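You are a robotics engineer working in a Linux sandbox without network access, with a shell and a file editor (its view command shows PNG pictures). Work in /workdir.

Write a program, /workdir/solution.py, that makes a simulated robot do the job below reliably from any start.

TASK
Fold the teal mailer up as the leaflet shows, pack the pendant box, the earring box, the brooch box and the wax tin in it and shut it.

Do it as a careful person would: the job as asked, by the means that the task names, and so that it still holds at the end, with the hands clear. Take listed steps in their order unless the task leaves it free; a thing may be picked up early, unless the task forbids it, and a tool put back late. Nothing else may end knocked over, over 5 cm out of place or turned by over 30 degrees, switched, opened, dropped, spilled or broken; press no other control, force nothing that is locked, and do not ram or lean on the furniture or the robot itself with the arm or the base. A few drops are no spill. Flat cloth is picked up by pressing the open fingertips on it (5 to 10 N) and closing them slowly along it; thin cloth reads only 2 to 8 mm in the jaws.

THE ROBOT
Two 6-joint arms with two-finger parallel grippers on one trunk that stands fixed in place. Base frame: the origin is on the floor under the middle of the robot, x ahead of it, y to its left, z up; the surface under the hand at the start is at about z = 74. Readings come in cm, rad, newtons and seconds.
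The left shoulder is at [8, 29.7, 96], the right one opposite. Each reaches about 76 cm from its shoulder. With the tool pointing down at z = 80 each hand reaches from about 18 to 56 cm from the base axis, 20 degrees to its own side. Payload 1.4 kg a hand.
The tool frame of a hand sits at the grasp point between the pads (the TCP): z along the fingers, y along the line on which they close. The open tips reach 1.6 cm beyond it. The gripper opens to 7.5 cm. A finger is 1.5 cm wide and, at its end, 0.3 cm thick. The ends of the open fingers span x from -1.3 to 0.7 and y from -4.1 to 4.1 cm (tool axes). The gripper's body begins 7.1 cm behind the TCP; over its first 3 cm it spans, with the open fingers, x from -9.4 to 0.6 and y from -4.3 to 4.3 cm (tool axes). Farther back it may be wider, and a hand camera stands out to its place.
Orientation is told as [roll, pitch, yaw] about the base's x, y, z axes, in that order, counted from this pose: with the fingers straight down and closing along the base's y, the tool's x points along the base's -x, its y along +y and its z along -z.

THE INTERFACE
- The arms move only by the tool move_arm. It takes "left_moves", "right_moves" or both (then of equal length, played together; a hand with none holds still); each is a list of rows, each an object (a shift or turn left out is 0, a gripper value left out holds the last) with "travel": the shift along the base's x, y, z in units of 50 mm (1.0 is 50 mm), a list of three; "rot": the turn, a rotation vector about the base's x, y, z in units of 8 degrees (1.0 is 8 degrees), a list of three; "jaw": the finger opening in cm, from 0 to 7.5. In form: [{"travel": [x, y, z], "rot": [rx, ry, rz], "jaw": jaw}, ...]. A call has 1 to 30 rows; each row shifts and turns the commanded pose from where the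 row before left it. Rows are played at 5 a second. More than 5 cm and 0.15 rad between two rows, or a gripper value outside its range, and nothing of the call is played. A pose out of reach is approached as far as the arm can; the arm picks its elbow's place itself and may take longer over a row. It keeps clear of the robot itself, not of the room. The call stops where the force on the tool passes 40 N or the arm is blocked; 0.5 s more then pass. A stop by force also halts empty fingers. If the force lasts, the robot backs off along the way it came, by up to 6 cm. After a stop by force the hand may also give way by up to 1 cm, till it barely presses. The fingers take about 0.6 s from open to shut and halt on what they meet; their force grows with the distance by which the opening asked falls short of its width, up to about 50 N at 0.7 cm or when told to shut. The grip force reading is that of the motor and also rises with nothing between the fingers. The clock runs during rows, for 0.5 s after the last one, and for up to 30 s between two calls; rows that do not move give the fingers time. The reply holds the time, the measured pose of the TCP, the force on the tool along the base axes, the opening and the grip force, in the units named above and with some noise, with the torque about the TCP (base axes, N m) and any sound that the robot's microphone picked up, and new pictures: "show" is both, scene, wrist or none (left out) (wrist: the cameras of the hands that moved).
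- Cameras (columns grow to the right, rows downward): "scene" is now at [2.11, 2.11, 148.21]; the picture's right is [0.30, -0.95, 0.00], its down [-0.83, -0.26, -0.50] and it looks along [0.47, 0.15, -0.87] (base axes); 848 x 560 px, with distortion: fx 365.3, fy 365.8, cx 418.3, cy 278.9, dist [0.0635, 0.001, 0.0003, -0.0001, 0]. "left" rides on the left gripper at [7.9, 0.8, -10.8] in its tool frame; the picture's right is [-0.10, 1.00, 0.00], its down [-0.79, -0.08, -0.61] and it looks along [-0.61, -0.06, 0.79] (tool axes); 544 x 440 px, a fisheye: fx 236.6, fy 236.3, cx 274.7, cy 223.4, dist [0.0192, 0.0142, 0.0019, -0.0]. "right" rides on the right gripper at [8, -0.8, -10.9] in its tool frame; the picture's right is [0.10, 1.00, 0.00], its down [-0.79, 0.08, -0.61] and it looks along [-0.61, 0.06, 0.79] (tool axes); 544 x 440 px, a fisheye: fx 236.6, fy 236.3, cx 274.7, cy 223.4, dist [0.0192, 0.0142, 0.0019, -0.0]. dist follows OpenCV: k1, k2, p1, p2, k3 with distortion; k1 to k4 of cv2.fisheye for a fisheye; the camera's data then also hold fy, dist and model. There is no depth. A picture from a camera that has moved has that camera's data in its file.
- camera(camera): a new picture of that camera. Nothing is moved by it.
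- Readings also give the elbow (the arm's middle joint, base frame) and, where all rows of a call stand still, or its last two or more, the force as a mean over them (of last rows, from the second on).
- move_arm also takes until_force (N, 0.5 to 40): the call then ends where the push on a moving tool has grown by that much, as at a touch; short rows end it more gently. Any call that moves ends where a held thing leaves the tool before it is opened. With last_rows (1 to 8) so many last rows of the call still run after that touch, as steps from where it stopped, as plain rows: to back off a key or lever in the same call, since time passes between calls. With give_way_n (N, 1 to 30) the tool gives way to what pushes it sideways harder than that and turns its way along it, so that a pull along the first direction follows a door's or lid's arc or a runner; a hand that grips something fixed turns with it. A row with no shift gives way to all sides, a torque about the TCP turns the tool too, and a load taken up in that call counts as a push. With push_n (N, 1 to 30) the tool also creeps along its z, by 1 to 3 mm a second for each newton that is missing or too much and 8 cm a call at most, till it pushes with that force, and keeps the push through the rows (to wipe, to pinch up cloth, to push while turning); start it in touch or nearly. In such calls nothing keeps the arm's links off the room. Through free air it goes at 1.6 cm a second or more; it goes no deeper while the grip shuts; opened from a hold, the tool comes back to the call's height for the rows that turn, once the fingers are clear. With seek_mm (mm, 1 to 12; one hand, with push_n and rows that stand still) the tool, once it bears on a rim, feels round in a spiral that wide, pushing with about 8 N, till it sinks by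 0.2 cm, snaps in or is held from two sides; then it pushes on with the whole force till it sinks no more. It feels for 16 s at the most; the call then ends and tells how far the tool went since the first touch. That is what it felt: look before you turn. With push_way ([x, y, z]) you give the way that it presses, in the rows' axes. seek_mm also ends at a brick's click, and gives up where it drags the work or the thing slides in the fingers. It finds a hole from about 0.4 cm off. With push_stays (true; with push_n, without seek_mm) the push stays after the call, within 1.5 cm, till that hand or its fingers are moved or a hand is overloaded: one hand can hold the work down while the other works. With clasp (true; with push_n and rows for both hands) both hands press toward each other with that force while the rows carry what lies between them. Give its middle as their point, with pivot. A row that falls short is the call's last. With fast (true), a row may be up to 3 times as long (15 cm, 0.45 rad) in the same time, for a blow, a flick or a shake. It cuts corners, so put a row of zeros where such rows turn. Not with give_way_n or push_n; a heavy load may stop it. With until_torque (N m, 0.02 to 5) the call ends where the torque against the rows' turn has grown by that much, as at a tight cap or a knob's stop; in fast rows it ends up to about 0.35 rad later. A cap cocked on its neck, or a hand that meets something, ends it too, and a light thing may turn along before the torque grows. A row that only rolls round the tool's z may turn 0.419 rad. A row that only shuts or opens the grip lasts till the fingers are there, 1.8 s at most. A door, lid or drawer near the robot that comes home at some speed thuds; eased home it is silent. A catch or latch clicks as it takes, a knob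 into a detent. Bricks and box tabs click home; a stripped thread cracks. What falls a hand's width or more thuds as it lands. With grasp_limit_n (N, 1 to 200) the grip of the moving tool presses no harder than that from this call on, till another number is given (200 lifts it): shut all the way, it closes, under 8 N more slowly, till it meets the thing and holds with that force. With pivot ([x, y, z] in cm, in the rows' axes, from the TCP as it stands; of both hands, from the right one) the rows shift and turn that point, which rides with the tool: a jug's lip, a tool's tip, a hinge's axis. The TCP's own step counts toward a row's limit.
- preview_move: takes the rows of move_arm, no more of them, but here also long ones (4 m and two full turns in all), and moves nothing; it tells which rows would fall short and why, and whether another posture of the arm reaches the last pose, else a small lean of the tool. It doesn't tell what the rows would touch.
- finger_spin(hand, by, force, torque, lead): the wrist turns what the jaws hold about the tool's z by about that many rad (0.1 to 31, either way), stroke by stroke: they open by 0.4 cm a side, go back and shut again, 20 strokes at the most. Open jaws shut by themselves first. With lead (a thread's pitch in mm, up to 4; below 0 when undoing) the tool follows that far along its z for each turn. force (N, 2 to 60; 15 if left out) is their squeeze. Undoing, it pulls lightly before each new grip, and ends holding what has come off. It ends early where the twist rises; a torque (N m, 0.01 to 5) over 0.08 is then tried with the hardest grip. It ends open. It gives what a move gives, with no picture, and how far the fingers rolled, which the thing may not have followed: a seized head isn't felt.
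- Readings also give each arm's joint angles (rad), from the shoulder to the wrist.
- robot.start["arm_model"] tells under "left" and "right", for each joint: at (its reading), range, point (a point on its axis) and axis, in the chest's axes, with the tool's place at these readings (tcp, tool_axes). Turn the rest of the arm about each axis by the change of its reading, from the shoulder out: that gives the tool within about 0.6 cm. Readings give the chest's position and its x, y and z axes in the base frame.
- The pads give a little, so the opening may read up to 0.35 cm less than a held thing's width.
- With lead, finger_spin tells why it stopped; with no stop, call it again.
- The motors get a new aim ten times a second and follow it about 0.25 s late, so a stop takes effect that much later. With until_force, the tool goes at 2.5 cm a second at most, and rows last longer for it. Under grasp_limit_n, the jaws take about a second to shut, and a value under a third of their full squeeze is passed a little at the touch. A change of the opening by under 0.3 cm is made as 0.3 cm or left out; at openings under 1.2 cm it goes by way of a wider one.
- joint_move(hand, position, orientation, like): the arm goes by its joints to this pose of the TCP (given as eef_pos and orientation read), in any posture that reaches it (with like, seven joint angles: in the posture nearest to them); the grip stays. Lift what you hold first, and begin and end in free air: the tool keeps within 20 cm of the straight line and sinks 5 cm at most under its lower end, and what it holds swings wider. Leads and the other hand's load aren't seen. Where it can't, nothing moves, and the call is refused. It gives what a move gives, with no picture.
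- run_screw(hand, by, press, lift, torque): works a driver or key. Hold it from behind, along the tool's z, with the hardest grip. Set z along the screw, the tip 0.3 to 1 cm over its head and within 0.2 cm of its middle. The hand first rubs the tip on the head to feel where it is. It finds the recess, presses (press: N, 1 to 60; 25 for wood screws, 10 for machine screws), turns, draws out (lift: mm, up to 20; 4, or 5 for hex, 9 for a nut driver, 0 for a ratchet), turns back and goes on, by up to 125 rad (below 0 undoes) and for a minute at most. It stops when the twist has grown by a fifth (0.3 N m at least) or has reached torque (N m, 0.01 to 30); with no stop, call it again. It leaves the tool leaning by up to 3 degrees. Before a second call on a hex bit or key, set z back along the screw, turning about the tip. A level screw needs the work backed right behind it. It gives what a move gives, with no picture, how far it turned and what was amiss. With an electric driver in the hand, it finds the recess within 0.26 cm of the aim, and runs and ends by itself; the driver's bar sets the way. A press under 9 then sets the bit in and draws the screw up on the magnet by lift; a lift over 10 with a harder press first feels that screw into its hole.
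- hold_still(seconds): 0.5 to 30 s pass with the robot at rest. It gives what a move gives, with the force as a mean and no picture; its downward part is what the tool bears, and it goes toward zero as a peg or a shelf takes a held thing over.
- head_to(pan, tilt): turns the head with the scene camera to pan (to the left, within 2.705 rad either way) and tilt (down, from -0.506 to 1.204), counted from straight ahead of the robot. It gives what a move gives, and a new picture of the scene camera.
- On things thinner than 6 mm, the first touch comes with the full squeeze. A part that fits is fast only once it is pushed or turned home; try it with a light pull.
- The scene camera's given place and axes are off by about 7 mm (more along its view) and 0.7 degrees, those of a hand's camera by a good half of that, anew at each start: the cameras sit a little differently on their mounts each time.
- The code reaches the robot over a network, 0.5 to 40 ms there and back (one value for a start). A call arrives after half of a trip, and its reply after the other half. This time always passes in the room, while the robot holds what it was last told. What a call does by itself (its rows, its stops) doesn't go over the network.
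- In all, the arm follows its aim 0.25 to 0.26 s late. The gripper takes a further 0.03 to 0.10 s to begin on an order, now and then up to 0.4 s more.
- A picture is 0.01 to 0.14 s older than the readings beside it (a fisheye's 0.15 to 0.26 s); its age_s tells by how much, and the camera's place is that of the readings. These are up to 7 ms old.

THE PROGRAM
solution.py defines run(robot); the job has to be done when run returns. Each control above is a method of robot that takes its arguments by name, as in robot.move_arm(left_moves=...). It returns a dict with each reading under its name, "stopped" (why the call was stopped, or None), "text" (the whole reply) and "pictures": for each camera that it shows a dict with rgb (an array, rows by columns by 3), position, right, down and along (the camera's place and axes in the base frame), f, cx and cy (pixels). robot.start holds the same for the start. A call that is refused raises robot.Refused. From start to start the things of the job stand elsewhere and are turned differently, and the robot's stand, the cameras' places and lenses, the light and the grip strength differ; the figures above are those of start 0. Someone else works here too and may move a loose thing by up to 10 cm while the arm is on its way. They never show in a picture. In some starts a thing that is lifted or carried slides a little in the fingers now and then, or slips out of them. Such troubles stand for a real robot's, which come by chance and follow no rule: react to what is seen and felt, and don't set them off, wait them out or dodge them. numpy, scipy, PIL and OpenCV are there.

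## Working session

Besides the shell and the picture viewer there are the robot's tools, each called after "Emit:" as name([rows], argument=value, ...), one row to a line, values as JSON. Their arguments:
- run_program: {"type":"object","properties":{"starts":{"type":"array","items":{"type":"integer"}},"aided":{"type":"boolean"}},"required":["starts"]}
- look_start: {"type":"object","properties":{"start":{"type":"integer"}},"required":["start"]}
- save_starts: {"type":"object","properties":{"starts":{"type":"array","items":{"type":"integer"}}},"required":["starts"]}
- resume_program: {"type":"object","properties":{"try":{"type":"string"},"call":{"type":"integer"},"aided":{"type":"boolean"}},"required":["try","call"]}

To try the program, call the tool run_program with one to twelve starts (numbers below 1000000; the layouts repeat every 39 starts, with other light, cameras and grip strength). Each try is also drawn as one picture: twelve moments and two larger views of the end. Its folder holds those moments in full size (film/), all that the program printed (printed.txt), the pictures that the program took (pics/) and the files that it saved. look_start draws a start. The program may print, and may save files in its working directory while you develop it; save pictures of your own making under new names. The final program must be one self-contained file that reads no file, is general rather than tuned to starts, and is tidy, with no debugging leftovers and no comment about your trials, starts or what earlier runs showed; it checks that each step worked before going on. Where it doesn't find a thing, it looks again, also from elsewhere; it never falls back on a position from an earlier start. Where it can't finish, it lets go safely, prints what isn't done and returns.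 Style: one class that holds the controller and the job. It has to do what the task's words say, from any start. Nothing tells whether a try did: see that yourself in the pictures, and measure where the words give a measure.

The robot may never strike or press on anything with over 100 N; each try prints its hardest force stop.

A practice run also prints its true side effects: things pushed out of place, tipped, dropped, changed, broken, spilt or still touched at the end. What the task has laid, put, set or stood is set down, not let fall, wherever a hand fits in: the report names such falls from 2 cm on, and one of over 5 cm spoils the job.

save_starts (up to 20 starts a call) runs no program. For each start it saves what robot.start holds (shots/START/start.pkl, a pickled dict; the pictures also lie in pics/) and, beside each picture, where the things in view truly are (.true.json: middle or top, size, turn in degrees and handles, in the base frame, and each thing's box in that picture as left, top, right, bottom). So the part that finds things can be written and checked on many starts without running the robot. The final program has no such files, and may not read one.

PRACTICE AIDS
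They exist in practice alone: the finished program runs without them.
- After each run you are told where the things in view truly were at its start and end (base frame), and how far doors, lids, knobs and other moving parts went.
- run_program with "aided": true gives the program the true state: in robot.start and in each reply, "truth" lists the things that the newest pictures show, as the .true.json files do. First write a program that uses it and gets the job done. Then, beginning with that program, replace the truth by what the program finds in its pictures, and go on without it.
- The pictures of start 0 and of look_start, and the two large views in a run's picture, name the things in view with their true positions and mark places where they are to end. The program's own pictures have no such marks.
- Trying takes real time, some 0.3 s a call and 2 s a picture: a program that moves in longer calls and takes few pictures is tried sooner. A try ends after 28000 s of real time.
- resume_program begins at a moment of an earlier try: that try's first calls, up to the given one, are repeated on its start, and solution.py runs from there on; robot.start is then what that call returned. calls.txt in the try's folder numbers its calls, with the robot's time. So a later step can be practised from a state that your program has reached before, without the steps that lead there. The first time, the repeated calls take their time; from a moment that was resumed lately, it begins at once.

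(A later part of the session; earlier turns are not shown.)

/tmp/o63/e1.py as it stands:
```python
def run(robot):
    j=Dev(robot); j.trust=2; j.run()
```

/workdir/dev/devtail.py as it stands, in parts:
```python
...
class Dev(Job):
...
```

View /tmp/inside.png

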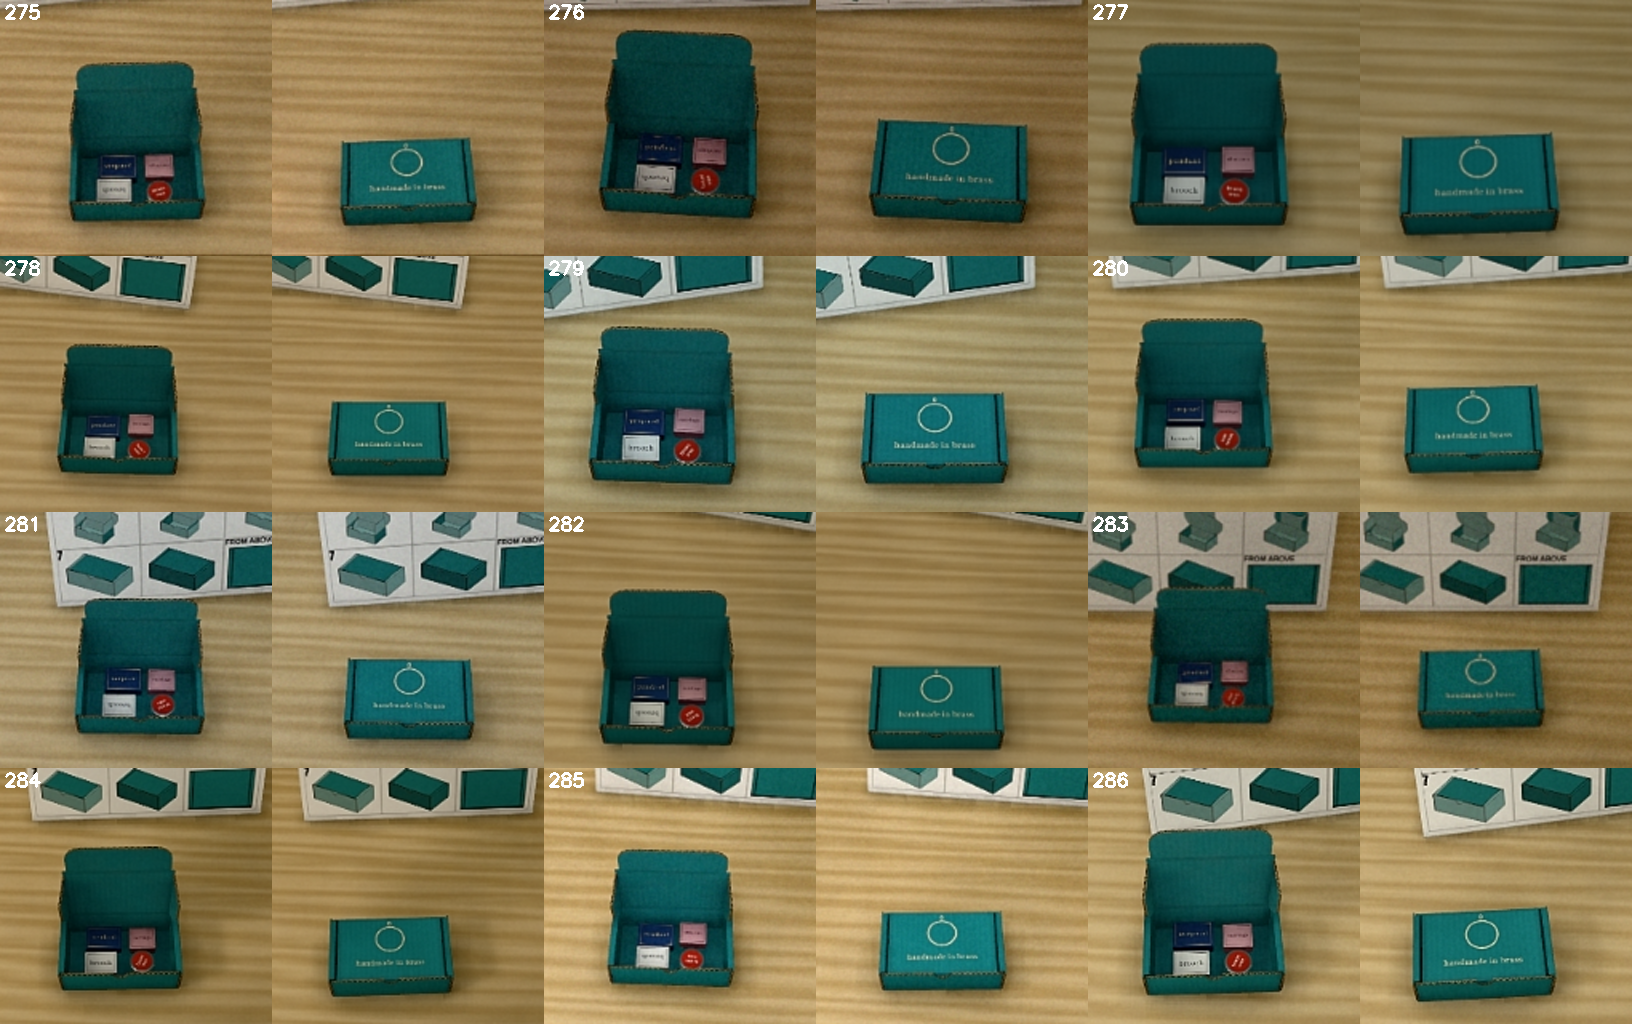

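```bash
cd /workdir; ls runs/135_start279 | head; head -c 1500 runs/135_start279/calls.txt; grep -n -i "stop\|limit" runs/135_start279/calls.txt | head -20
```

```text
calls.txt
film
film.png
pics
printed.txt
solution.py
1 1.1 s head_to
2 3.0 s move_arm
3 6.0 s move_arm
4 6.0 s camera
5 9.1 s move_arm
6 10.1 s hold_still
7 10.2 s camera
8 12.3 s move_arm
9 13.3 s hold_still
10 13.3 s camera
11 15.7 s move_arm
12 16.7 s hold_still
13 16.7 s camera
14 19.0 s move_arm
15 20.1 s hold_still
16 20.1 s camera
17 22.4 s move_arm
18 23.4 s hold_still
19 23.5 s camera
20 25.8 s move_arm
21 26.8 s hold_still
22 26.8 s camera
23 29.0 s move_arm
24 30.0 s hold_still
25 30.0 s camera
26 33.6 s move_arm
27 38.1 s move_arm
28 39.1 s hold_still
29 39.1 s camera
30 41.2 s move_arm
31 42.2 s hold_still
32 42.3 s camera
33 44.6 s move_arm
34 45.6 s hold_still
35 45.6 s camera
36 48.0 s move_arm
37 49.0 s hold_still
38 49.0 s camera
39 51.4 s move_arm
40 52.4 s hold_still
41 52.4 s camera
42 54.8 s move_arm
43 55.8 s hold_still
44 55.8 s camera
45 58.0 s move_arm
46 59.0 s hold_still
47 59.0 s camera
48 63.5 s move_arm
49 63.8 s camera
50 65.0 s camera
51 66.1 s hold_still
52 66.1 s camera
53 66.2 s camera
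54 66.2 s camera
55 76.1 s move_arm
56 77.1 s hold_still
57 77.1 s camera
58 78.5 s move_arm
59 79.9 s move_arm
60 83.2 s move_arm
61 84.5 s move_arm
62 89.1 s move_arm
63 90.6 s move_arm
64 92.5 s move_arm
65 96.5 s move_arm
66 97.6 s move_arm
67 98.6 s hold_still
68 98.7 s camera
69 98.7 s camera
70 98.7 s camera
71 105.8 s move_arm
72 106.8 s hold_still
73 106.8 s camera
74 108.2 s move_arm
75 109.6 s move_arm
76 112.9 s move_arm
77 114.2 s move_arm
78 116.3 s move_arm
79 117.9 s move_arm
80 120.7 s move_arm
```

```bash
cd /workdir; grep -n "def hold_down" -A24 solution.py; grep -n "hold_down(" solution.py; cat dev/tr.sh; cat dev/devtail.py | head -120; cat dev/mkm.py; ls runs | grep -E "^(12[0-9]|13[0-9])_" | cut -d_ -f1 | uniq -c
```

```text
539:    def hold_down(self, hand, u, v, axes, force, height=4.0):
540-        """Pins the card to the table with the shut fingertips."""
541-        finger = lowest(axes)
542-        self.reach(hand, [u, v, 1.2], axes, 0, height, finger)
543-        self.bear(hand, lambda push: self.to_base(hand, [u, v, CARD + 0.05], axes, 0, [0, 0, -push], finger), force)
544-
545-    def let_go(self, hand, jaw):
546-        """Opens the jaws where they are, at least that far, and eases off."""
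547-        jaw = np.clip(self.reading[f'{hand}_finger_gap'] + 0.8, jaw, 7.5)
548-        for _ in range(3):                                  # a wrist that is bent by its load may seem to fall short
549-            with suppress(Trouble):
550-                path = [(self.joints[hand], jaw, k * self.push[hand]) for k in (1, 0.7, 0.3, 0)]
551-                return self.play({hand: path}, grasp_limit_n=200)
552-        raise Trouble(f'the {hand} hand cannot let go')
553-
554-    def park(self, hand):
555-        """Takes a hand out of the way, to its own side."""
556-        tcp = np.array([28, 34 * SIDE[hand], TABLE + 21])
557-        if self.gripping[hand]:
558-            self.let_go(hand, 3 if self.boxed else 7.5)     # a wall that springs open would wedge itself in narrow jaws
559-        if np.linalg.norm(self.true_pose(hand, self.joints[hand])[0] - tcp) > 0.1:
560-            self.travel(hand, (tcp, DOWN, 0, FREE), 12)
561-            aim, rot = self.aim[hand]                       # the sum of many shifts must not creep off
562-            self.aim[hand] = aim + 0.25 * (self.read_pose(hand)[0] - aim), rot
563-        if hand in self.adrift:                             # in free air, a hand stands where it is aimed
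539:    def hold_down(self, hand, u, v, axes, force, height=4.0):
1108:            self.hold_down(OTHER[hand], 0, 6, lean(35, 0, -90), 20)
1110:            self.hold_down(OTHER[hand], -2, 11, lean(40, 10), 21)
1143:        self.hold_down(other, pin, 2.8, lean(43, 3, -90), 23)
1199:            self.hold_down(OTHER[hand], -0.2, 3.2, lean(41, 4, -90), 20, 9)
#!/bin/bash
# ./tr.sh run from [to]
python - "$@" <<'P'
import sys,re
L=open(f'/workdir/runs/{sys.argv[1]}/trace.txt').read(); a=int(sys.argv[2]) if len(sys.argv)>2 else 0; b=int(sys.argv[3]) if len(sys.argv)>3 else (a or 999)
for blk in re.split(r'\n(?=\d+ [a-z])',L):
    k=re.match(r'\d+',blk); k=int(k[0]) if k else 0
    if a<=k<=b:
        for l in blk.split('\n'):
            l=re.sub(r' +',' ',l).replace('-0.0','0').replace('.0,',',').replace('-0,','0,'); l=re.sub(r'g0.0/\d+ ','',l); l=re.sub(r' cpu \d+|err \[[^\]]*\] ','',l); l=re.sub(r'=(-?\d+)\.\d',r'=\1',l); print(l[:135])
P

import pickle, time, traceback
np.set_printoptions(precision=2, suppress=True, linewidth=200)
SHORT={'front wall':'front','back wall':'back','lid':'lid','tuck flap':'tuck'}
for _h in SIDE:
    for _a,_b in (('front ear',)*2,('back ear',)*2,('outer wall','outer'),('wall top','top'),('inner wall','inner'),('lid wing','wing')): SHORT[f'{_h} {_a}']=f'{_h} {_b}'
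LOGF=open('log.txt','w',buffering=1)
TRF=open('trace.txt','w',buffering=1)
def trace(*a): print(*a,file=TRF)
def log(*a): print(*a,file=LOGF); trace(*a)
short=lambda k:k.replace('left ','L').replace('right ','R').replace(' ear','E')
class Spy:
    def __init__(s,rb): s.rb=rb; s.start=rb.start; s.Refused=rb.Refused; s.n=0; s.T={}; s.fresh=set(); s.see(rb.start)
    def see(s,r):
        if 'truth' in r:
            s.fresh=set()
            for t in r['truth']:
                k=t['name'].replace('teal mailer ',''); k=SHORT.get(k,k); s.T[k]=t; s.fresh.add(k)
            if 'back' not in s.fresh and {'lid','teal mailer'}<=s.fresh:
                m=s.T['teal mailer']; d=rz(-m['yaw']-90)@np.subtract(s.T['lid']['centre'],m['centre']); l=s.T['lid']['now']
                s.T['back']=dict(now=round(np.degrees(np.arctan2(d[2],d[0]-5.15)-np.arctan2(4.98*sin(l),5.32+4.98*cos(l))),1),fake=1); s.fresh.add('back')
            ears=[s.T[k]['centre'][2]-74.15 for k in('left front ear','right front ear') if k in s.fresh]
            if 'front' not in s.fresh and ears and max(ears)<2.3:
                s.T['front']=dict(now=round(np.degrees(np.arcsin(max(ears)/2.75)),1),fake=1); s.fresh.add('front')
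    def __getattr__(s,k):
        f=getattr(s.rb,k)
        def g(**kw):
            r=f(**kw); s.n+=1; s.see(r)
            ex=[l[:150] for l in r['text'].split('\n') if l and not l.startswith(('stops so far','t:','left_','right_','chest','head','left joints','right joints'))] if k!='camera' else []
            if ex or r['stopped']:
                st=[x.name for x in traceback.extract_stack() if x.name not in('g','play','follow','stroke','<lambda>','attempt','run')]
                log(f'  [{s.n}]',st[-1],*(ex or [r['stopped']]),r['left_force'],r['right_force'])
            return r
        return g
class Dev(Job):
    misfit=0; trust=False; trace=False; stop_at=None; traced=()
    def __init__(s,robot,state=None):
        spy=Spy(robot); Job.__init__(s,spy); s.k=0; s.last={}
        if state:
            d=pickle.load(open('/workdir/runs/'+state+'.pkl','rb')); spy.n=d.pop('n'); spy.T.update(d.pop('T',{})); s.__dict__.update(d)
            for h in SIDE:
                was=s.read_pose(h); keep=s.reading; s.reading=robot.start; now=s.read_pose(h); s.reading=keep
                if np.linalg.norm(now[0]-was[0])>.3: log('aim shifted',h,(now[0]-was[0]).round(1)); s.aim[h]=(s.aim[h][0]+now[0]-was[0],now[1]@was[1].T@s.aim[h][1])
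            s.reading=robot.start
    def set_up(s):
        if s.table is None: Job.set_up(s)
    drops={}
    def pack(s,name):
        if name not in s.drops or not s.packing_grip(name,s.things[name]): return Job.pack(s,name)
        hand,grip=s.packing_grip(name,s.things[name]); s.pick(hand,name,grip)
        gate,over,slot=s.way_in(hand,name,grip[0])
        v=s.drops[name]*SIDE[hand]+s.place[1]; s.drops={k:x for k,x in s.drops.items() if k!=name}; at=gate+(over-gate)*(v-gate[1])/(over-gate)[1]
        s.follow(hand,[s.clasp(a,grip,h) for a,h in((gate,3.3),(gate,7.2),(at,7.2))],2); s.load=None
        s.follow(hand,[s.clasp(at,grip,7.2,7.5)]*3,grasp_limit_n=200); raise Trouble('let fall on purpose')
    def state(s):
        d={k:v for k,v in s.__dict__.items() if k not in('robot','fit','pics','union','trust','trace','traced','stop_at','drops') and not callable(v)}; d['n']=s.robot.n; d['T']=dict(s.robot.T)
        d['reading']={k:v for k,v in s.reading.items() if k not in('pictures','truth')}; return d
    def save(s,name): pickle.dump(s.state(),open(name+'.pkl','wb'))
    def A(s,*names):
        T=s.robot.T; return ' '.join(f"{short(k)}={T[k]['now']}" for k in names if k in s.robot.fresh)
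    def tplace(s,fresh=None):
        T=s.robot.T; fresh=fresh or s.robot.fresh; m=T['teal mailer']; ang={k:T[k]['now'] for k in PANELS if k in T and 'now' in T[k]}; poses=fold(ang)
        A=[[0,0]];B=[m['centre'][:2]]
        C={'front':(-7.82,0),'back':(7.81,0),'lid':(15.45,0),'tuck':(22.76,0),**{f'{h} {n}':(u,v*g) for h,g in SIDE.items() for n,u,v in(('outer',0,11.48),('top',0,14.47),('inner',0,17.4))}}
        for k,c in C.items():
            if k in fresh and 'fake' not in T[k] and PANELS[k][0] in fresh|{'floor'}: A.append((poses[k][0]@[*c,.15]+poses[k][1])[:2]); B.append(T[k]['centre'][:2])
        A=np.array(A);B=np.array(B); a=A-A.mean(0); b=B-B.mean(0)
        yaw=np.degrees(np.arctan2((a[:,0]*b[:,1]-a[:,1]*b[:,0]).sum(),(a*b).sum())) if len(A)>2 else m['yaw']+90
        return np.r_[m['centre'][:2],yaw]
    def note(s,h):
        names=[x.name for x in traceback.extract_stack()]
        if s.trace==2 and 'park' not in names: s.robot.camera(camera='scene'); fresh=s.robot.fresh
        else: fresh=set()
        if 'park' in names and 'let_go' not in names: return
        T=s.robot.T; seen=s.__dict__.setdefault('seen',{})
        ch=[k for k in PANELS if k in fresh and 'now' in T[k] and abs(T[k]['now']-seen.get(k,0))>1.5]
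        for k in ch: seen[k]=T[k]['now']
        pl=()
        if 'teal mailer' in T:
            m=T['teal mailer']; pl=(*m['centre'][:2],m['yaw']+90); old=s.__dict__.get('pl',(0,0,0)); pl=s.__dict__.update(pl=pl) or pl if np.abs(np.subtract(pl,old)*[1,1,.15]).max()>.25 else ()
        st=[x for x in traceback.extract_stack() if x.name not in('note','play','follow','stroke','sweep','reach')][-1]
        V=lambda a,n=1:','.join(f'{x:.{n}f}' for x in a); o=OTHER[h]; q=s.true_pose(h,s.joints[h]); t=s.hand_pose(h); lag=np.diag([1,SIDE[h],1])@rz(-s.place[2])@(t[0]+t[1]@TIP-q[0]-q[1]@TIP)
        trace(f" {s.robot.n} {st.name[:6]} {h[0]} {V(s.where(h))} e{V(lag)} g{s.reading[h+'_finger_gap']:.1f}/{s.reading[h+'_gripper_force']:.0f} F{V(s.reading[h+'_force'],0)}"+(f" o {V(s.where(o))} F{V(s.reading[o+'_force'],0)}" if s.push[o].any() else ''),s.A(*ch),*pl)
    def snap(s,cam='scene'):
        p=Job.snap(s,cam); s.__dict__.setdefault('pics',[]).append(p); s.__dict__.setdefault('union',set()).update(s.robot.fresh); s.pics=s.pics[-3:]
        return p
    def pack_pics(s,pics): return [{k:(cv2.imencode('.png',v)[1] if k=='rgb' else v) for k,v in p.items() if k not in('teal','wood','card','balanced')} for p in pics]
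    def find_thing(s,p,name,near=(50,0),within=70):
        r=Job.find_thing(s,p,name,near,within)
        if within<10:
            t=s.robot.T.get(name); tr=None if t is None else np.r_[t['centre'][:2],t['yaw']]+s.off
            pickle.dump(dict(s.state(),pics=s.pack_pics([p]),name=name,near=near,got=r,true=tr),open(f'pick{s.k:02}.pkl','wb'))
            log('  wrist',name,'was',near.round(1),'got',r if r is None else r.round(1),'true',tr if tr is None else tr.round(1))
        return r
    def look(s):
        s.union=set(); before=s.state(); before.update(place=s.place.copy(),angles=dict(s.angles),backdrop=dict(s.backdrop)); t=time.process_time(); err=None
        if s.trust==2:
            s.wait(0.5); [s.evidence(s.snap(c)) for c in('scene',*SIDE)]; s.misfit=0
        else:
            try: Job.look(s)
            except Trouble as e: err=e
        T=s.robot.T; U=s.union; tr={k:T[k]['now'] for k in CREASES if k in U}; tp=None; o=''
        if 'teal mailer' in U:
            tp=s.tplace(U)
            if 'off' not in s.__dict__: s.off=wrap(s.place-tp)
            tp=tp+s.off; o=f' err {wrap(s.place-tp).round(1)}'
        things={k:np.r_[T[k]['centre'][:2],T[k]['yaw']]+s.off for k in THINGS if k in U}
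        rec=dict(before,pics=s.pack_pics(s.pics),true_angles=tr,true_place=tp,true_things=things,T=dict(T),got=(s.place.copy(),dict(s.angles),dict(s.things)))
        pickle.dump(rec,open(f'rec{s.k:02}.pkl','wb'))
        ch=[k for k in CREASES if abs(tr.get(k,s.angles[k])-s.last.get(k,0))>2.5]
        for k in ch: s.last[k]=tr.get(k,s.angles[k])
        o+=' | '+' '.join(f'{short(k)}={s.last[k]:.0f}'+'?'*(k not in tr) for k in ch)
        if s.trust!=2:
            bad=[f'{short(k)} {s.angles[k]:.0f}/{tr[k]:.0f}' for k in tr if abs(tr[k]-s.angles[k])>5]
            if not s.packed:
                bad+=[f'{k[:4]} none' for k in THINGS if k not in s.things]
                bad+=[f'{k[:4]} {d.round(1)}' for k in things if k in s.things for d in [np.r_[(s.things[k]-things[k])[:2],((s.things[k]-things[k])[2]+90)%180-90 if k!='wax tin' else 0]] if (np.abs(d)>[.6,.6,8]).any()]
            if bad: o+=' | BAD '+', '.join(bad)
            o+=f' | fit {s.misfit:.3f} cpu {time.process_time()-t:.0f}'+(' FAILED' if err else '')
        if s.trust:
# python mkm.py "extra" run/sNN ... : one resume program for several moments; prints the calls
import sys,pickle,os
M={}
for s in sys.argv[2:]:
    d=pickle.load(open(f'/workdir/runs/{s}.pkl','rb')); M[s]=list(d['reading']['left_joint angles'])+list(d['reading']['right_joint angles'])+[d['reading']['t']/1000]; print(s.split('/')[0],d['n'],'k',d['k'])
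open('e2.py','w').write(f'''def run(robot):
    M={M!r}
    x=np.r_[robot.start['left_joint angles'],robot.start['right_joint angles'],robot.start['t']/1000]
    name=min(M,key=lambda k:np.abs(x-M[k])[-1]*100+np.abs(x-M[k]).sum()); print(name)
    j=Dev(robot,name); j.trust=0; j.traced=(); {sys.argv[1]}; j.run()
''')
os.system('./mk.sh e2.py')
      1 120
      1 121
     12 122
      1 123
      1 124
      1 125
      8 126
      1 127
      1 128
      1 129
     12 130
      1 131
      1 132
      1 133
     12 134
     12 135
```

```bash
cd /workdir/dev; cat e1.py; sed -n 120,200p devtail.py; cat mk.sh; grep -n "def bear" -A22 job.py; sed -n 1095,1118p job.py
```

```text
def run(robot):
    j=Dev(robot); j.trust=0; j.traced=('front wall','ear in','lift the left','lift the right','crease','roll','wing in','tuck','shut'); j.run()
        if s.trust:
            s.place=tp; s.angles={**(before['angles'] if s.trust==2 else s.angles),**tr}; s.things.update(things)
        elif err: raise err
        s.save(f's{s.k:02}')
        log(f'   [{s.robot.n}] t{s.reading["t"]:.0f} P{s.place.round(1)}'+o)
    def attempt(s,what,action):
        if s.stop_at and (s.k>=s.stop_at if isinstance(s.stop_at,int) else s.stop_at in what): raise Trouble('stop here')
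        s.k+=1; log(f'{s.k} {what}'+f' #{s.tries[what]}'*(s.tries[what]>0))
        def act():
            try: action()
            except Trouble as e:
                log('  TROUBLE',str(e)[:110],' > '.join(f'{x.name}:{x.lineno}' for x in traceback.extract_tb(e.__traceback__)[2:5])); raise
        s.trace=1+any(k in what for k in s.traced); Job.attempt(s,what,act)
    def play(s,paths,**o):
        try: Job.play(s,paths,**o)
        finally:
            if s.trace and s.place is not None: s.note(next(iter(paths)))

def guarded(f):
    def run(robot):
        try: f(robot)
        except Trouble as e:
            tb=traceback.extract_tb(e.__traceback__); print('TROUBLE',str(e)[:90],' > '.join(f'{x.name}:{x.lineno}' for x in tb[1:]))
    return run
#!/bin/sh
cd /workdir/dev; cat p[0-9]_*.py > job.py; (cat job.py devtail.py $1; echo; echo "run=guarded(run)") > ../solution.py; python -c "compile(open('/workdir/solution.py').read(),'s','exec')"
531:    def bear(self, hand, pressing, force):
532-        """Touches down gently and presses until the arm reads that force. Gives the push that does it."""
533-        push = force / 3
534-        self.follow(hand, [pressing(k * push) for k in (0, 0.3, 0.6, 0.6, 1)], 0.3)
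535-        push += np.clip((force - self.reading[f'{hand}_force'][2]) / 1.3, -push, 0.6 * force)
536-        self.follow(hand, [pressing(push)])
537-        return push
538-
539-    def hold_down(self, hand, u, v, axes, force, height=4.0):
540-        """Pins the card to the table with the shut fingertips."""
541-        finger = lowest(axes)
542-        self.reach(hand, [u, v, 1.2], axes, 0, height, finger)
543-        self.bear(hand, lambda push: self.to_base(hand, [u, v, CARD + 0.05], axes, 0, [0, 0, -push], finger), force)
544-
545-    def let_go(self, hand, jaw):
546-        """Opens the jaws where they are, at least that far, and eases off."""
547-        jaw = np.clip(self.reading[f'{hand}_finger_gap'] + 0.8, jaw, 7.5)
548-        for _ in range(3):                                  # a wrist that is bent by its load may seem to fall short
549-            with suppress(Trouble):
550-                path = [(self.joints[hand], jaw, k * self.push[hand]) for k in (1, 0.7, 0.3, 0)]
551-                return self.play({hand: path}, grasp_limit_n=200)
552-        raise Trouble(f'the {hand} hand cannot let go')
553-
        """Pushes a panel round its crease; behind gives the hand's stop for each angle."""
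        self.stroke(hand, [behind(angle) for angle in angles], step, finger)

    def raise_back(self, hand, start, far, rest):
        """Gets behind the lid, under its raised wing at first, and folds the back wall over that far, to stay at rest."""
        def behind(angle, v=None):
            v = v or np.interp(angle, [0, 10, 25], [8.7, 8.4, 6.5])
            out = np.interp(angle, [0, 15, 60, 120, 160], [65, 78, 78, 68, 55])
            axes = lean(out, np.interp(angle, [0, 60, 140], [22, 16, 5])) @ rz(np.interp(angle, [0, 20, 140], [0, 12, 100]))
            return [5.15 + 11.5 * cos(angle) + 0.15 * sin(angle), v, 0.25 + 11.5 * sin(angle)], axes

        finger = np.array([0.6, 3.75, 1.6])
        if far < 90:
            self.hold_down(OTHER[hand], 0, 6, lean(35, 0, -90), 20)
        else:
            self.hold_down(OTHER[hand], -2, 11, lean(40, 10), 21)
        self.reach(hand, *behind(start, 13.2), 7.5, 4, finger)
        way = [angle for angle in (5, 10, 17, 25, 40, 55, 70, 80, 95, 110, 125, 140, 148) if start < angle < far]
        self.sweep(hand, behind, [start, *way, far], finger)
        self.wait(5)
        self.sweep(hand, behind, np.linspace(far, rest - 8, 6), finger, 1.5)
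        self.angles['back'] = rest
        self.stroke(hand, [behind(rest - 8, 15)], 2, finger)
```

```bash
cd /workdir/dev; cat > e3.py <<'E'
def run(robot):
    j=Dev(robot); j.trust=0; j.traced=('front wall',); j.stop_at='ear in'; j.run()
E
./mk.sh e3.py
```

```text
(no output)
```

Emit:
run_program(starts=[278,279,284,255], aided=true)

```text
start 278: the program ran to its end; ended at 391 s after 208 calls; force stops 0; side effects: none; picture: runs/136_start278/film.png
truly, at the start (base frame, cm): teal mailer middle [44.4, -5.1, 74.1], turned -74.0 degrees; pendant box middle [61.9, 18.3, 74.9], turned -109.0 degrees; teal mailer inside top [44.8, -5.0, 74.3], turned -74.0 degrees; earring box middle [66.7, -18.6, 74.9], turned -125.0 degrees; brooch box middle [54.9, -29.5, 74.9], turned -48.0 degrees; wax tin middle [42.9, 25.8, 74.8], turned -141.0 degrees; teal mailer right front ear middle [39.9, -17.4, 74.1], turned to -0.0 degrees (shut 90.0, open 0.0); teal mailer front wall middle [36.9, -7.2, 74.1], turned to 0.0 degrees (shut 90.0, open 0.0); teal mailer right outer wall middle [47.5, -16.1, 74.1], turned to -0.0 degrees (shut 90.0, open 0.0); teal mailer right wall top middle [48.3, -19.0, 74.1], turned to -0.0 degrees (shut 90.0, open 0.0); teal mailer right inner wall middle [49.1, -21.8, 74.1], turned to -0.0 degrees (shut 90.0, open 0.0); teal mailer left front ear middle [34.2, 3.2, 74.1], turned to -0.0 degrees (shut 90.0, open 0.0); teal mailer left inner wall middle [39.7, 11.7, 74.1], turned to -0.0 degrees (shut 90.0, open 0.0); teal mailer right back ear middle [54.7, -13.3, 74.1], turned to 0.0 degrees (shut 90.0, open 0.0); teal mailer left wall top middle [40.5, 8.9, 74.1], turned to -0.0 degrees (shut 90.0, open 0.0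); teal mailer left outer wall middle [41.3, 6.0, 74.1], turned to -0.0 degrees (shut 90.0, open 0.0)
truly, at the end (base frame, cm): teal mailer middle [42.6, -1.1, 74.1], turned -89.0 degrees; pendant box middle [51.1, 29.3, 74.9], turned -92.0 degrees; teal mailer inside top [43.0, -1.1, 74.3], turned -89.0 degrees; earring box middle [46.6, -34.3, 74.9], turned -81.0 degrees; brooch box middle [37.8, -31.9, 74.9], turned -92.0 degrees; wax tin middle [42.9, 25.8, 74.8], turned -141.0 degrees; teal mailer left inner wall middle [42.2, 16.2, 74.2], turned to -0.0 degrees (shut 90.0, open 0.0); teal mailer right inner wall middle [43.0, -18.5, 74.2], turned to -0.0 degrees (shut 90.0, open 0.0); teal mailer left front ear middle [36.6, 9.4, 76.6], turned to -9.8 degrees (shut 90.0, open 0.0); teal mailer right front ear middle [37.1, -12.0, 76.6], turned to -9.8 degrees (shut 90.0, open 0.0); teal mailer left wall top middle [42.3, 13.3, 74.2], turned to -0.0 degrees (shut 90.0, open 0.0); teal mailer right wall top middle [43.0, -15.6, 74.2], turned to 0.5 degrees (shut 90.0, open 0.0); teal mailer left outer wall middle [42.4, 10.4, 74.2], turned to 0.0 degrees (shut 90.0, open 0.0); teal mailer right outer wall middle [42.9, -12.6, 74.2], turned to 0.1 degrees (shut 90.0, open 0.0); teal mailer left lid wing middle [50.7, 8.6, 84.1], turned to 13.8 degrees (shut 90.0, open 0.0); teal mailer left back ear middle [48.4, 9.7, 76.5], turned to -1.0 degrees (shut 90.0, open 0.0)
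truly, parts that move: teal mailer right front ear turns from 90 (shut) to 0 (open) degrees: -0 at the start, -23.8 to 1.4 on the way, -9.8 at the end; teal mailer front wall turns from 90 (shut) to 0 (open) degrees: 0 at the start, 0 to 144.9 on the way, 84.1 at the end; teal mailer right outer wall turns from 90 (shut) to 0 (open) degrees: -0 at the start, -0 to 0.9 on the way, 0.1 at the end; teal mailer right wall top turns from 90 (shut) to 0 (open) degrees: -0 at the start, -0 to 0.5 on the way, 0.5 at the end; teal mailer right inner wall turns from 90 (shut) to 0 (open) degrees: -0 at the start, -0 to -0 on the way, -0 at the end; teal mailer left front ear turns from 90 (shut) to 0 (open) degrees: -0 at the start, -23.8 to -0 on the way, -9.8 at the end; teal mailer left inner wall turns from 90 (shut) to 0 (open) degrees: -0 at the start, -0 to -0 on the way, -0 at the end; teal mailer right back ear turns from 90 (shut) to 0 (open) degrees: 0 at the start, -9 to 0.1 on the way, -1 at the end
While trying to lay the things ready: a move was cut short (stopped in row 5 (right hand): the held thing left the tool; the commanded pose is now the measured one).
Not done: fold the left back ear in, and all that follows it (stop here).

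start 279: the program ran to its end; ended at 432 s after 231 calls; force stops 0; side effects: none; picture: runs/136_start279/film.png
truly, at the start (base frame, cm): teal mailer middle [34.9, 6.6, 74.1], turned -104.0 degrees; pendant box middle [57.7, 17.3, 74.9], turned 18.0 degrees; teal mailer inside top [35.3, 6.5, 74.3], turned -104.0 degrees; earring box middle [32.4, -19.0, 74.9], turned 42.0 degrees; brooch box middle [52.4, -24.3, 74.9], turned -41.0 degrees; wax tin middle [29.7, 30.6, 74.8], turned -33.0 degrees; teal mailer left front ear middle [30.0, 18.9, 74.1], turned to -0.0 degrees (shut 90.0, open 0.0); teal mailer left wall top middle [38.3, 20.7, 74.1], turned to -0.0 degrees (shut 90.0, open 0.0); teal mailer left outer wall middle [37.6, 17.8, 74.1], turned to -0.0 degrees (shut 90.0, open 0.0); teal mailer left inner wall middle [39.0, 23.5, 74.1], turned to -0.0 degrees (shut 90.0, open 0.0); teal mailer right front ear middle [24.9, -2.0, 74.1], turned to -0.0 degrees (shut 90.0, open 0.0); teal mailer right wall top middle [31.5, -7.5, 74.1], turned to -0.0 degrees (shut 90.0, open 0.0); teal mailer right inner wall middle [30.8, -10.3, 74.1], turned to -0.0 degrees (shut 90.0, open 0.0); teal mailer right outer wall middle [32.2, -4.6, 74.1], turned to -0.0 degrees (shut 90.0, open 0.0); teal mailer left back ear middle [44.9, 15.2, 74.1], turned to 0.0 degrees (shut 90.0, open 0.0); teal mailer front wall middle [27.3, 8.5, 74.1], turned to 0.0 degrees (shut 90.0, open 0.0)
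truly, at the end (base frame, cm): teal mailer middle [42.3, 0.1, 74.1], turned -93.0 degrees; pendant box middle [48.8, 30.6, 74.9], turned 89.0 degrees; teal mailer inside top [42.7, 0.1, 74.3], turned -93.0 degrees; earring box middle [48.4, -33.3, 74.9], turned -91.0 degrees; brooch box middle [38.9, -31.0, 74.9], turned -91.0 degrees; wax tin middle [38.8, 32.7, 74.8], turned -35.0 degrees; teal mailer right inner wall middle [41.5, -17.3, 74.2], turned to 0.0 degrees (shut 90.0, open 0.0); teal mailer left inner wall middle [43.1, 17.5, 74.2], turned to -0.0 degrees (shut 90.0, open 0.0); teal mailer left front ear middle [37.0, 11.0, 76.6], turned to -8.7 degrees (shut 90.0, open 0.0); teal mailer right front ear middle [36.1, -10.3, 76.6], turned to -8.7 degrees (shut 90.0, open 0.0); teal mailer right wall top middle [41.6, -14.4, 74.2], turned to -0.0 degrees (shut 90.0, open 0.0); teal mailer left wall top middle [43.0, 14.6, 74.2], turned to 0.3 degrees (shut 90.0, open 0.0); teal mailer right outer wall middle [41.8, -11.4, 74.2], turned to 0.2 degrees (shut 90.0, open 0.0); teal mailer left outer wall middle [42.8, 11.6, 74.2], turned to 0.0 degrees (shut 90.0, open 0.0); teal mailer right lid wing middle [50.2, -9.8, 84.0], turned to 14.8 degrees (shut 90.0, open 0.0); teal mailer left lid wing middle [51.5, 9.3, 83.9], turned to 0.0 degrees (shut 90.0, open 0.0)
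truly, parts that move: teal mailer left front ear turns from 90 (shut) to 0 (open) degrees: -0 at the start, -22.4 to 1.4 on the way, -8.7 at the end; teal mailer left wall top turns from 90 (shut) to 0 (open) degrees: -0 at the start, -0 to 0.3 on the way, 0.3 at the end; teal mailer left outer wall turns from 90 (shut) to 0 (open) degrees: -0 at the start, -0 to 0.1 on the way, 0 at the end; teal mailer left inner wall turns from 90 (shut) to 0 (open) degrees: -0 at the start, -0 to -0 on the way, -0 at the end; teal mailer right front ear turns from 90 (shut) to 0 (open) degrees: -0 at the start, -22.4 to 0.2 on the way, -8.7 at the end; teal mailer right wall top turns from 90 (shut) to 0 (open) degrees: -0 at the start, -0 to -0 on the way, -0 at the end; teal mailer right inner wall turns from 90 (shut) to 0 (open) degrees: -0 at the start, -0 to -0 on the way, 0 at the end; teal mailer right outer wall turns from 90 (shut) to 0 (open) degrees: -0 at the start, -0 to 0.7 on the way, 0.2 at the end
Not done: fold the left back ear in, and all that follows it (stop here).

start 284: the program ran to its end; ended at 415 s after 225 calls; force stops 0; side effects: none; picture: runs/136_start284/film.png
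truly, at the start (base frame, cm): teal mailer middle [38.4, -10.7, 74.1], turned -108.0 degrees; pendant box middle [40.9, 20.8, 74.9], turned -50.0 degrees; teal mailer inside top [38.8, -10.9, 74.3], turned -108.0 degrees; earring box middle [55.5, -31.0, 74.9], turned -159.0 degrees; brooch box middle [49.5, -39.3, 74.9], turned 173.0 degrees; wax tin middle [58.7, 16.6, 74.8], turned -41.0 degrees; teal mailer right outer wall middle [34.8, -21.7, 74.1], turned to -0.0 degrees (shut 90.0, open 0.0); teal mailer right wall top middle [33.9, -24.5, 74.1], turned to -0.0 degrees (shut 90.0, open 0.0); teal mailer right front ear middle [27.8, -18.6, 74.1], turned to -0.0 degrees (shut 90.0, open 0.0); teal mailer right inner wall middle [33.0, -27.3, 74.1], turned to -0.0 degrees (shut 90.0, open 0.0); teal mailer right back ear middle [42.3, -23.3, 74.1], turned to 0.0 degrees (shut 90.0, open 0.0); teal mailer front wall middle [31.0, -8.3, 74.1], turned to 0.0 degrees (shut 90.0, open 0.0); teal mailer back wall middle [45.8, -13.2, 74.1], turned to -0.0 degrees (shut 90.0, open 0.0); teal mailer right lid wing middle [50.1, -24.7, 74.1], turned to 0.0 degrees (shut 90.0, open 0.0); teal mailer lid middle [53.1, -15.5, 74.1], turned to -0.0 degrees (shut 90.0, open 0.0); teal mailer left outer wall middle [41.9, 0.2, 74.1], turned to -0.0 degrees (shut 90.0, open 0.0)
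truly, at the end (base frame, cm): teal mailer middle [42.5, -0.9, 74.1], turned -91.0 degrees; pendant box middle [49.3, 29.9, 74.9], turned -91.0 degrees; teal mailer inside top [42.9, -0.9, 74.3], turned -91.0 degrees; earring box middle [41.0, -35.8, 74.9], turned -93.0 degrees; brooch box middle [32.9, -39.6, 74.9], turned 88.0 degrees; wax tin middle [39.3, 30.2, 74.8], turned -28.0 degrees; teal mailer left inner wall middle [42.7, 16.5, 74.2], turned to -0.1 degrees (shut 90.0, open 0.0); teal mailer right inner wall middle [42.3, -18.3, 74.3], turned to -0.0 degrees (shut 90.0, open 0.0); teal mailer left front ear middle [36.9, 9.9, 76.6], turned to -7.2 degrees (shut 90.0, open 0.0); teal mailer right front ear middle [36.6, -11.5, 76.6], turned to -7.2 degrees (shut 90.0, open 0.0); teal mailer left wall top middle [42.7, 13.6, 74.2], turned to -0.1 degrees (shut 90.0, open 0.0); teal mailer right wall top middle [42.3, -15.4, 74.2], turned to 0.3 degrees (shut 90.0, open 0.0); teal mailer left outer wall middle [42.7, 10.6, 74.2], turned to 0.3 degrees (shut 90.0, open 0.0); teal mailer right outer wall middle [42.4, -12.4, 74.2], turned to 0.9 degrees (shut 90.0, open 0.0); teal mailer left lid wing middle [50.8, 8.5, 84.1], turned to 16.0 degrees (shut 90.0, open 0.0); teal mailer right lid wing middle [51.0, -10.6, 83.9], turned to 0.0 degrees (shut 90.0, open 0.0)
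truly, parts that move: teal mailer right outer wall turns from 90 (shut) to 0 (open) degrees: -0 at the start, -0 to 1 on the way, 0.9 at the end; teal mailer right wall top turns from 90 (shut) to 0 (open) degrees: -0 at the start, -0 to 0.4 on the way, 0.3 at the end; teal mailer right front ear turns from 90 (shut) to 0 (open) degrees: -0 at the start, -19.6 to 1.4 on the way, -7.2 at the end; teal mailer right inner wall turns from 90 (shut) to 0 (open) degrees: -0 at the start, -0 to -0 on the way, -0 at the end; teal mailer right back ear turns from 90 (shut) to 0 (open) degrees: 0 at the start, -7.6 to 0.1 on the way, -1.1 at the end; teal mailer front wall turns from 90 (shut) to 0 (open) degrees: 0 at the start, 0 to 143.3 on the way, 83.3 at the end; teal mailer back wall turns from 90 (shut) to 0 (open) degrees: -0 at the start, -0.1 to 80.2 on the way, 70.1 at the end; teal mailer right lid wing turns from 90 (shut) to 0 (open) degrees: 0 at the start, 0 to 0 on the way, 0 at the end
Not done: fold the left back ear in, and all that follows it (stop here).

start 255: the program ran to its end; ended at 394 s after 212 calls; force stops 0; side effects: none; picture: runs/136_start255/film.png
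truly, at the start (base frame, cm): teal mailer middle [45.2, 7.0, 74.1], turned -126.0 degrees; pendant box middle [38.2, 22.6, 74.9], turned 39.0 degrees; teal mailer inside top [45.5, 6.7, 74.3], turned -126.0 degrees; earring box middle [48.8, -18.7, 74.9], turned -97.0 degrees; brooch box middle [42.6, -25.7, 74.9], turned 96.0 degrees; wax tin middle [44.8, 32.5, 74.8], turned -37.0 degrees; teal mailer right inner wall middle [35.0, -7.1, 74.1], turned to -0.0 degrees (shut 90.0, open 0.0); teal mailer right front ear middle [32.7, 2.8, 74.1], turned to -0.0 degrees (shut 90.0, open 0.0); teal mailer right wall top middle [36.7, -4.8, 74.1], turned to -0.0 degrees (shut 90.0, open 0.0); teal mailer front wall middle [38.9, 11.5, 74.1], turned to 0.0 degrees (shut 90.0, open 0.0); teal mailer left front ear middle [45.2, 20.1, 74.1], turned to -0.0 degrees (shut 90.0, open 0.0); teal mailer right outer wall middle [38.4, -2.4, 74.1], turned to -0.0 degrees (shut 90.0, open 0.0); teal mailer left outer wall middle [51.9, 16.3, 74.1], turned to -0.0 degrees (shut 90.0, open 0.0); teal mailer right back ear middle [45.1, -6.2, 74.1], turned to 0.0 degrees (shut 90.0, open 0.0); teal mailer left wall top middle [53.6, 18.7, 74.1], turned to -0.0 degrees (shut 90.0, open 0.0); teal mailer left inner wall middle [55.3, 21.1, 74.1], turned to -0.0 degrees (shut 90.0, open 0.0)
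truly, at the end (base frame, cm): teal mailer middle [42.1, -1.6, 74.1], turned -93.0 degrees; pendant box middle [53.2, 34.7, 74.9], turned 88.0 degrees; teal mailer inside top [42.5, -1.7, 74.3], turned -93.0 degrees; earring box middle [46.3, -32.5, 74.9], turned -93.0 degrees; brooch box middle [36.4, -32.1, 74.9], turned 87.0 degrees; wax tin middle [44.8, 32.5, 74.8], turned -37.0 degrees; teal mailer right inner wall middle [41.2, -19.0, 74.3], turned to -0.1 degrees (shut 90.0, open 0.0); teal mailer left inner wall middle [43.0, 15.7, 74.2], turned to -0.1 degrees (shut 90.0, open 0.0); teal mailer right front ear middle [35.8, -12.0, 76.6], turned to -6.5 degrees (shut 90.0, open 0.0); teal mailer left front ear middle [36.9, 9.4, 76.6], turned to -6.5 degrees (shut 90.0, open 0.0); teal mailer right wall top middle [41.4, -16.1, 74.2], turned to -0.1 degrees (shut 90.0, open 0.0); teal mailer left wall top middle [42.9, 12.8, 74.2], turned to 0.1 degrees (shut 90.0, open 0.0); teal mailer right outer wall middle [41.5, -13.1, 74.2], turned to 0.8 degrees (shut 90.0, open 0.0); teal mailer left outer wall middle [42.7, 9.9, 74.2], turned to 0.4 degrees (shut 90.0, open 0.0); teal mailer right lid wing middle [49.6, -11.6, 84.1], turned to 17.4 degrees (shut 90.0, open 0.0); teal mailer left lid wing middle [51.1, 7.5, 84.0], turned to 0.3 degrees (shut 90.0, open 0.0)
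truly, parts that move: teal mailer right inner wall turns from 90 (shut) to 0 (open) degrees: -0 at the start, -0.1 to -0 on the way, -0.1 at the end; teal mailer right front ear turns from 90 (shut) to 0 (open) degrees: -0 at the start, -19.1 to -0 on the way, -6.5 at the end; teal mailer right wall top turns from 90 (shut) to 0 (open) degrees: -0 at the start, -0.1 to -0 on the way, -0.1 at the end; teal mailer front wall turns from 90 (shut) to 0 (open) degrees: 0 at the start, 0 to 143.1 on the way, 80.4 at the end; teal mailer left front ear turns from 90 (shut) to 0 (open) degrees: -0 at the start, -19.1 to 1.4 on the way, -6.5 at the end; teal mailer right outer wall turns from 90 (shut) to 0 (open) degrees: -0 at the start, -0 to 1 on the way, 0.8 at the end; teal mailer left outer wall turns from 90 (shut) to 0 (open) degrees: -0 at the start, -0 to 0.4 on the way, 0.4 at the end; teal mailer right back ear turns from 90 (shut) to 0 (open) degrees: 0 at the start, -1.2 to 0.3 on the way, -1.1 at the end
Not done: fold the left back ear in, and all that follows it (stop here).
```

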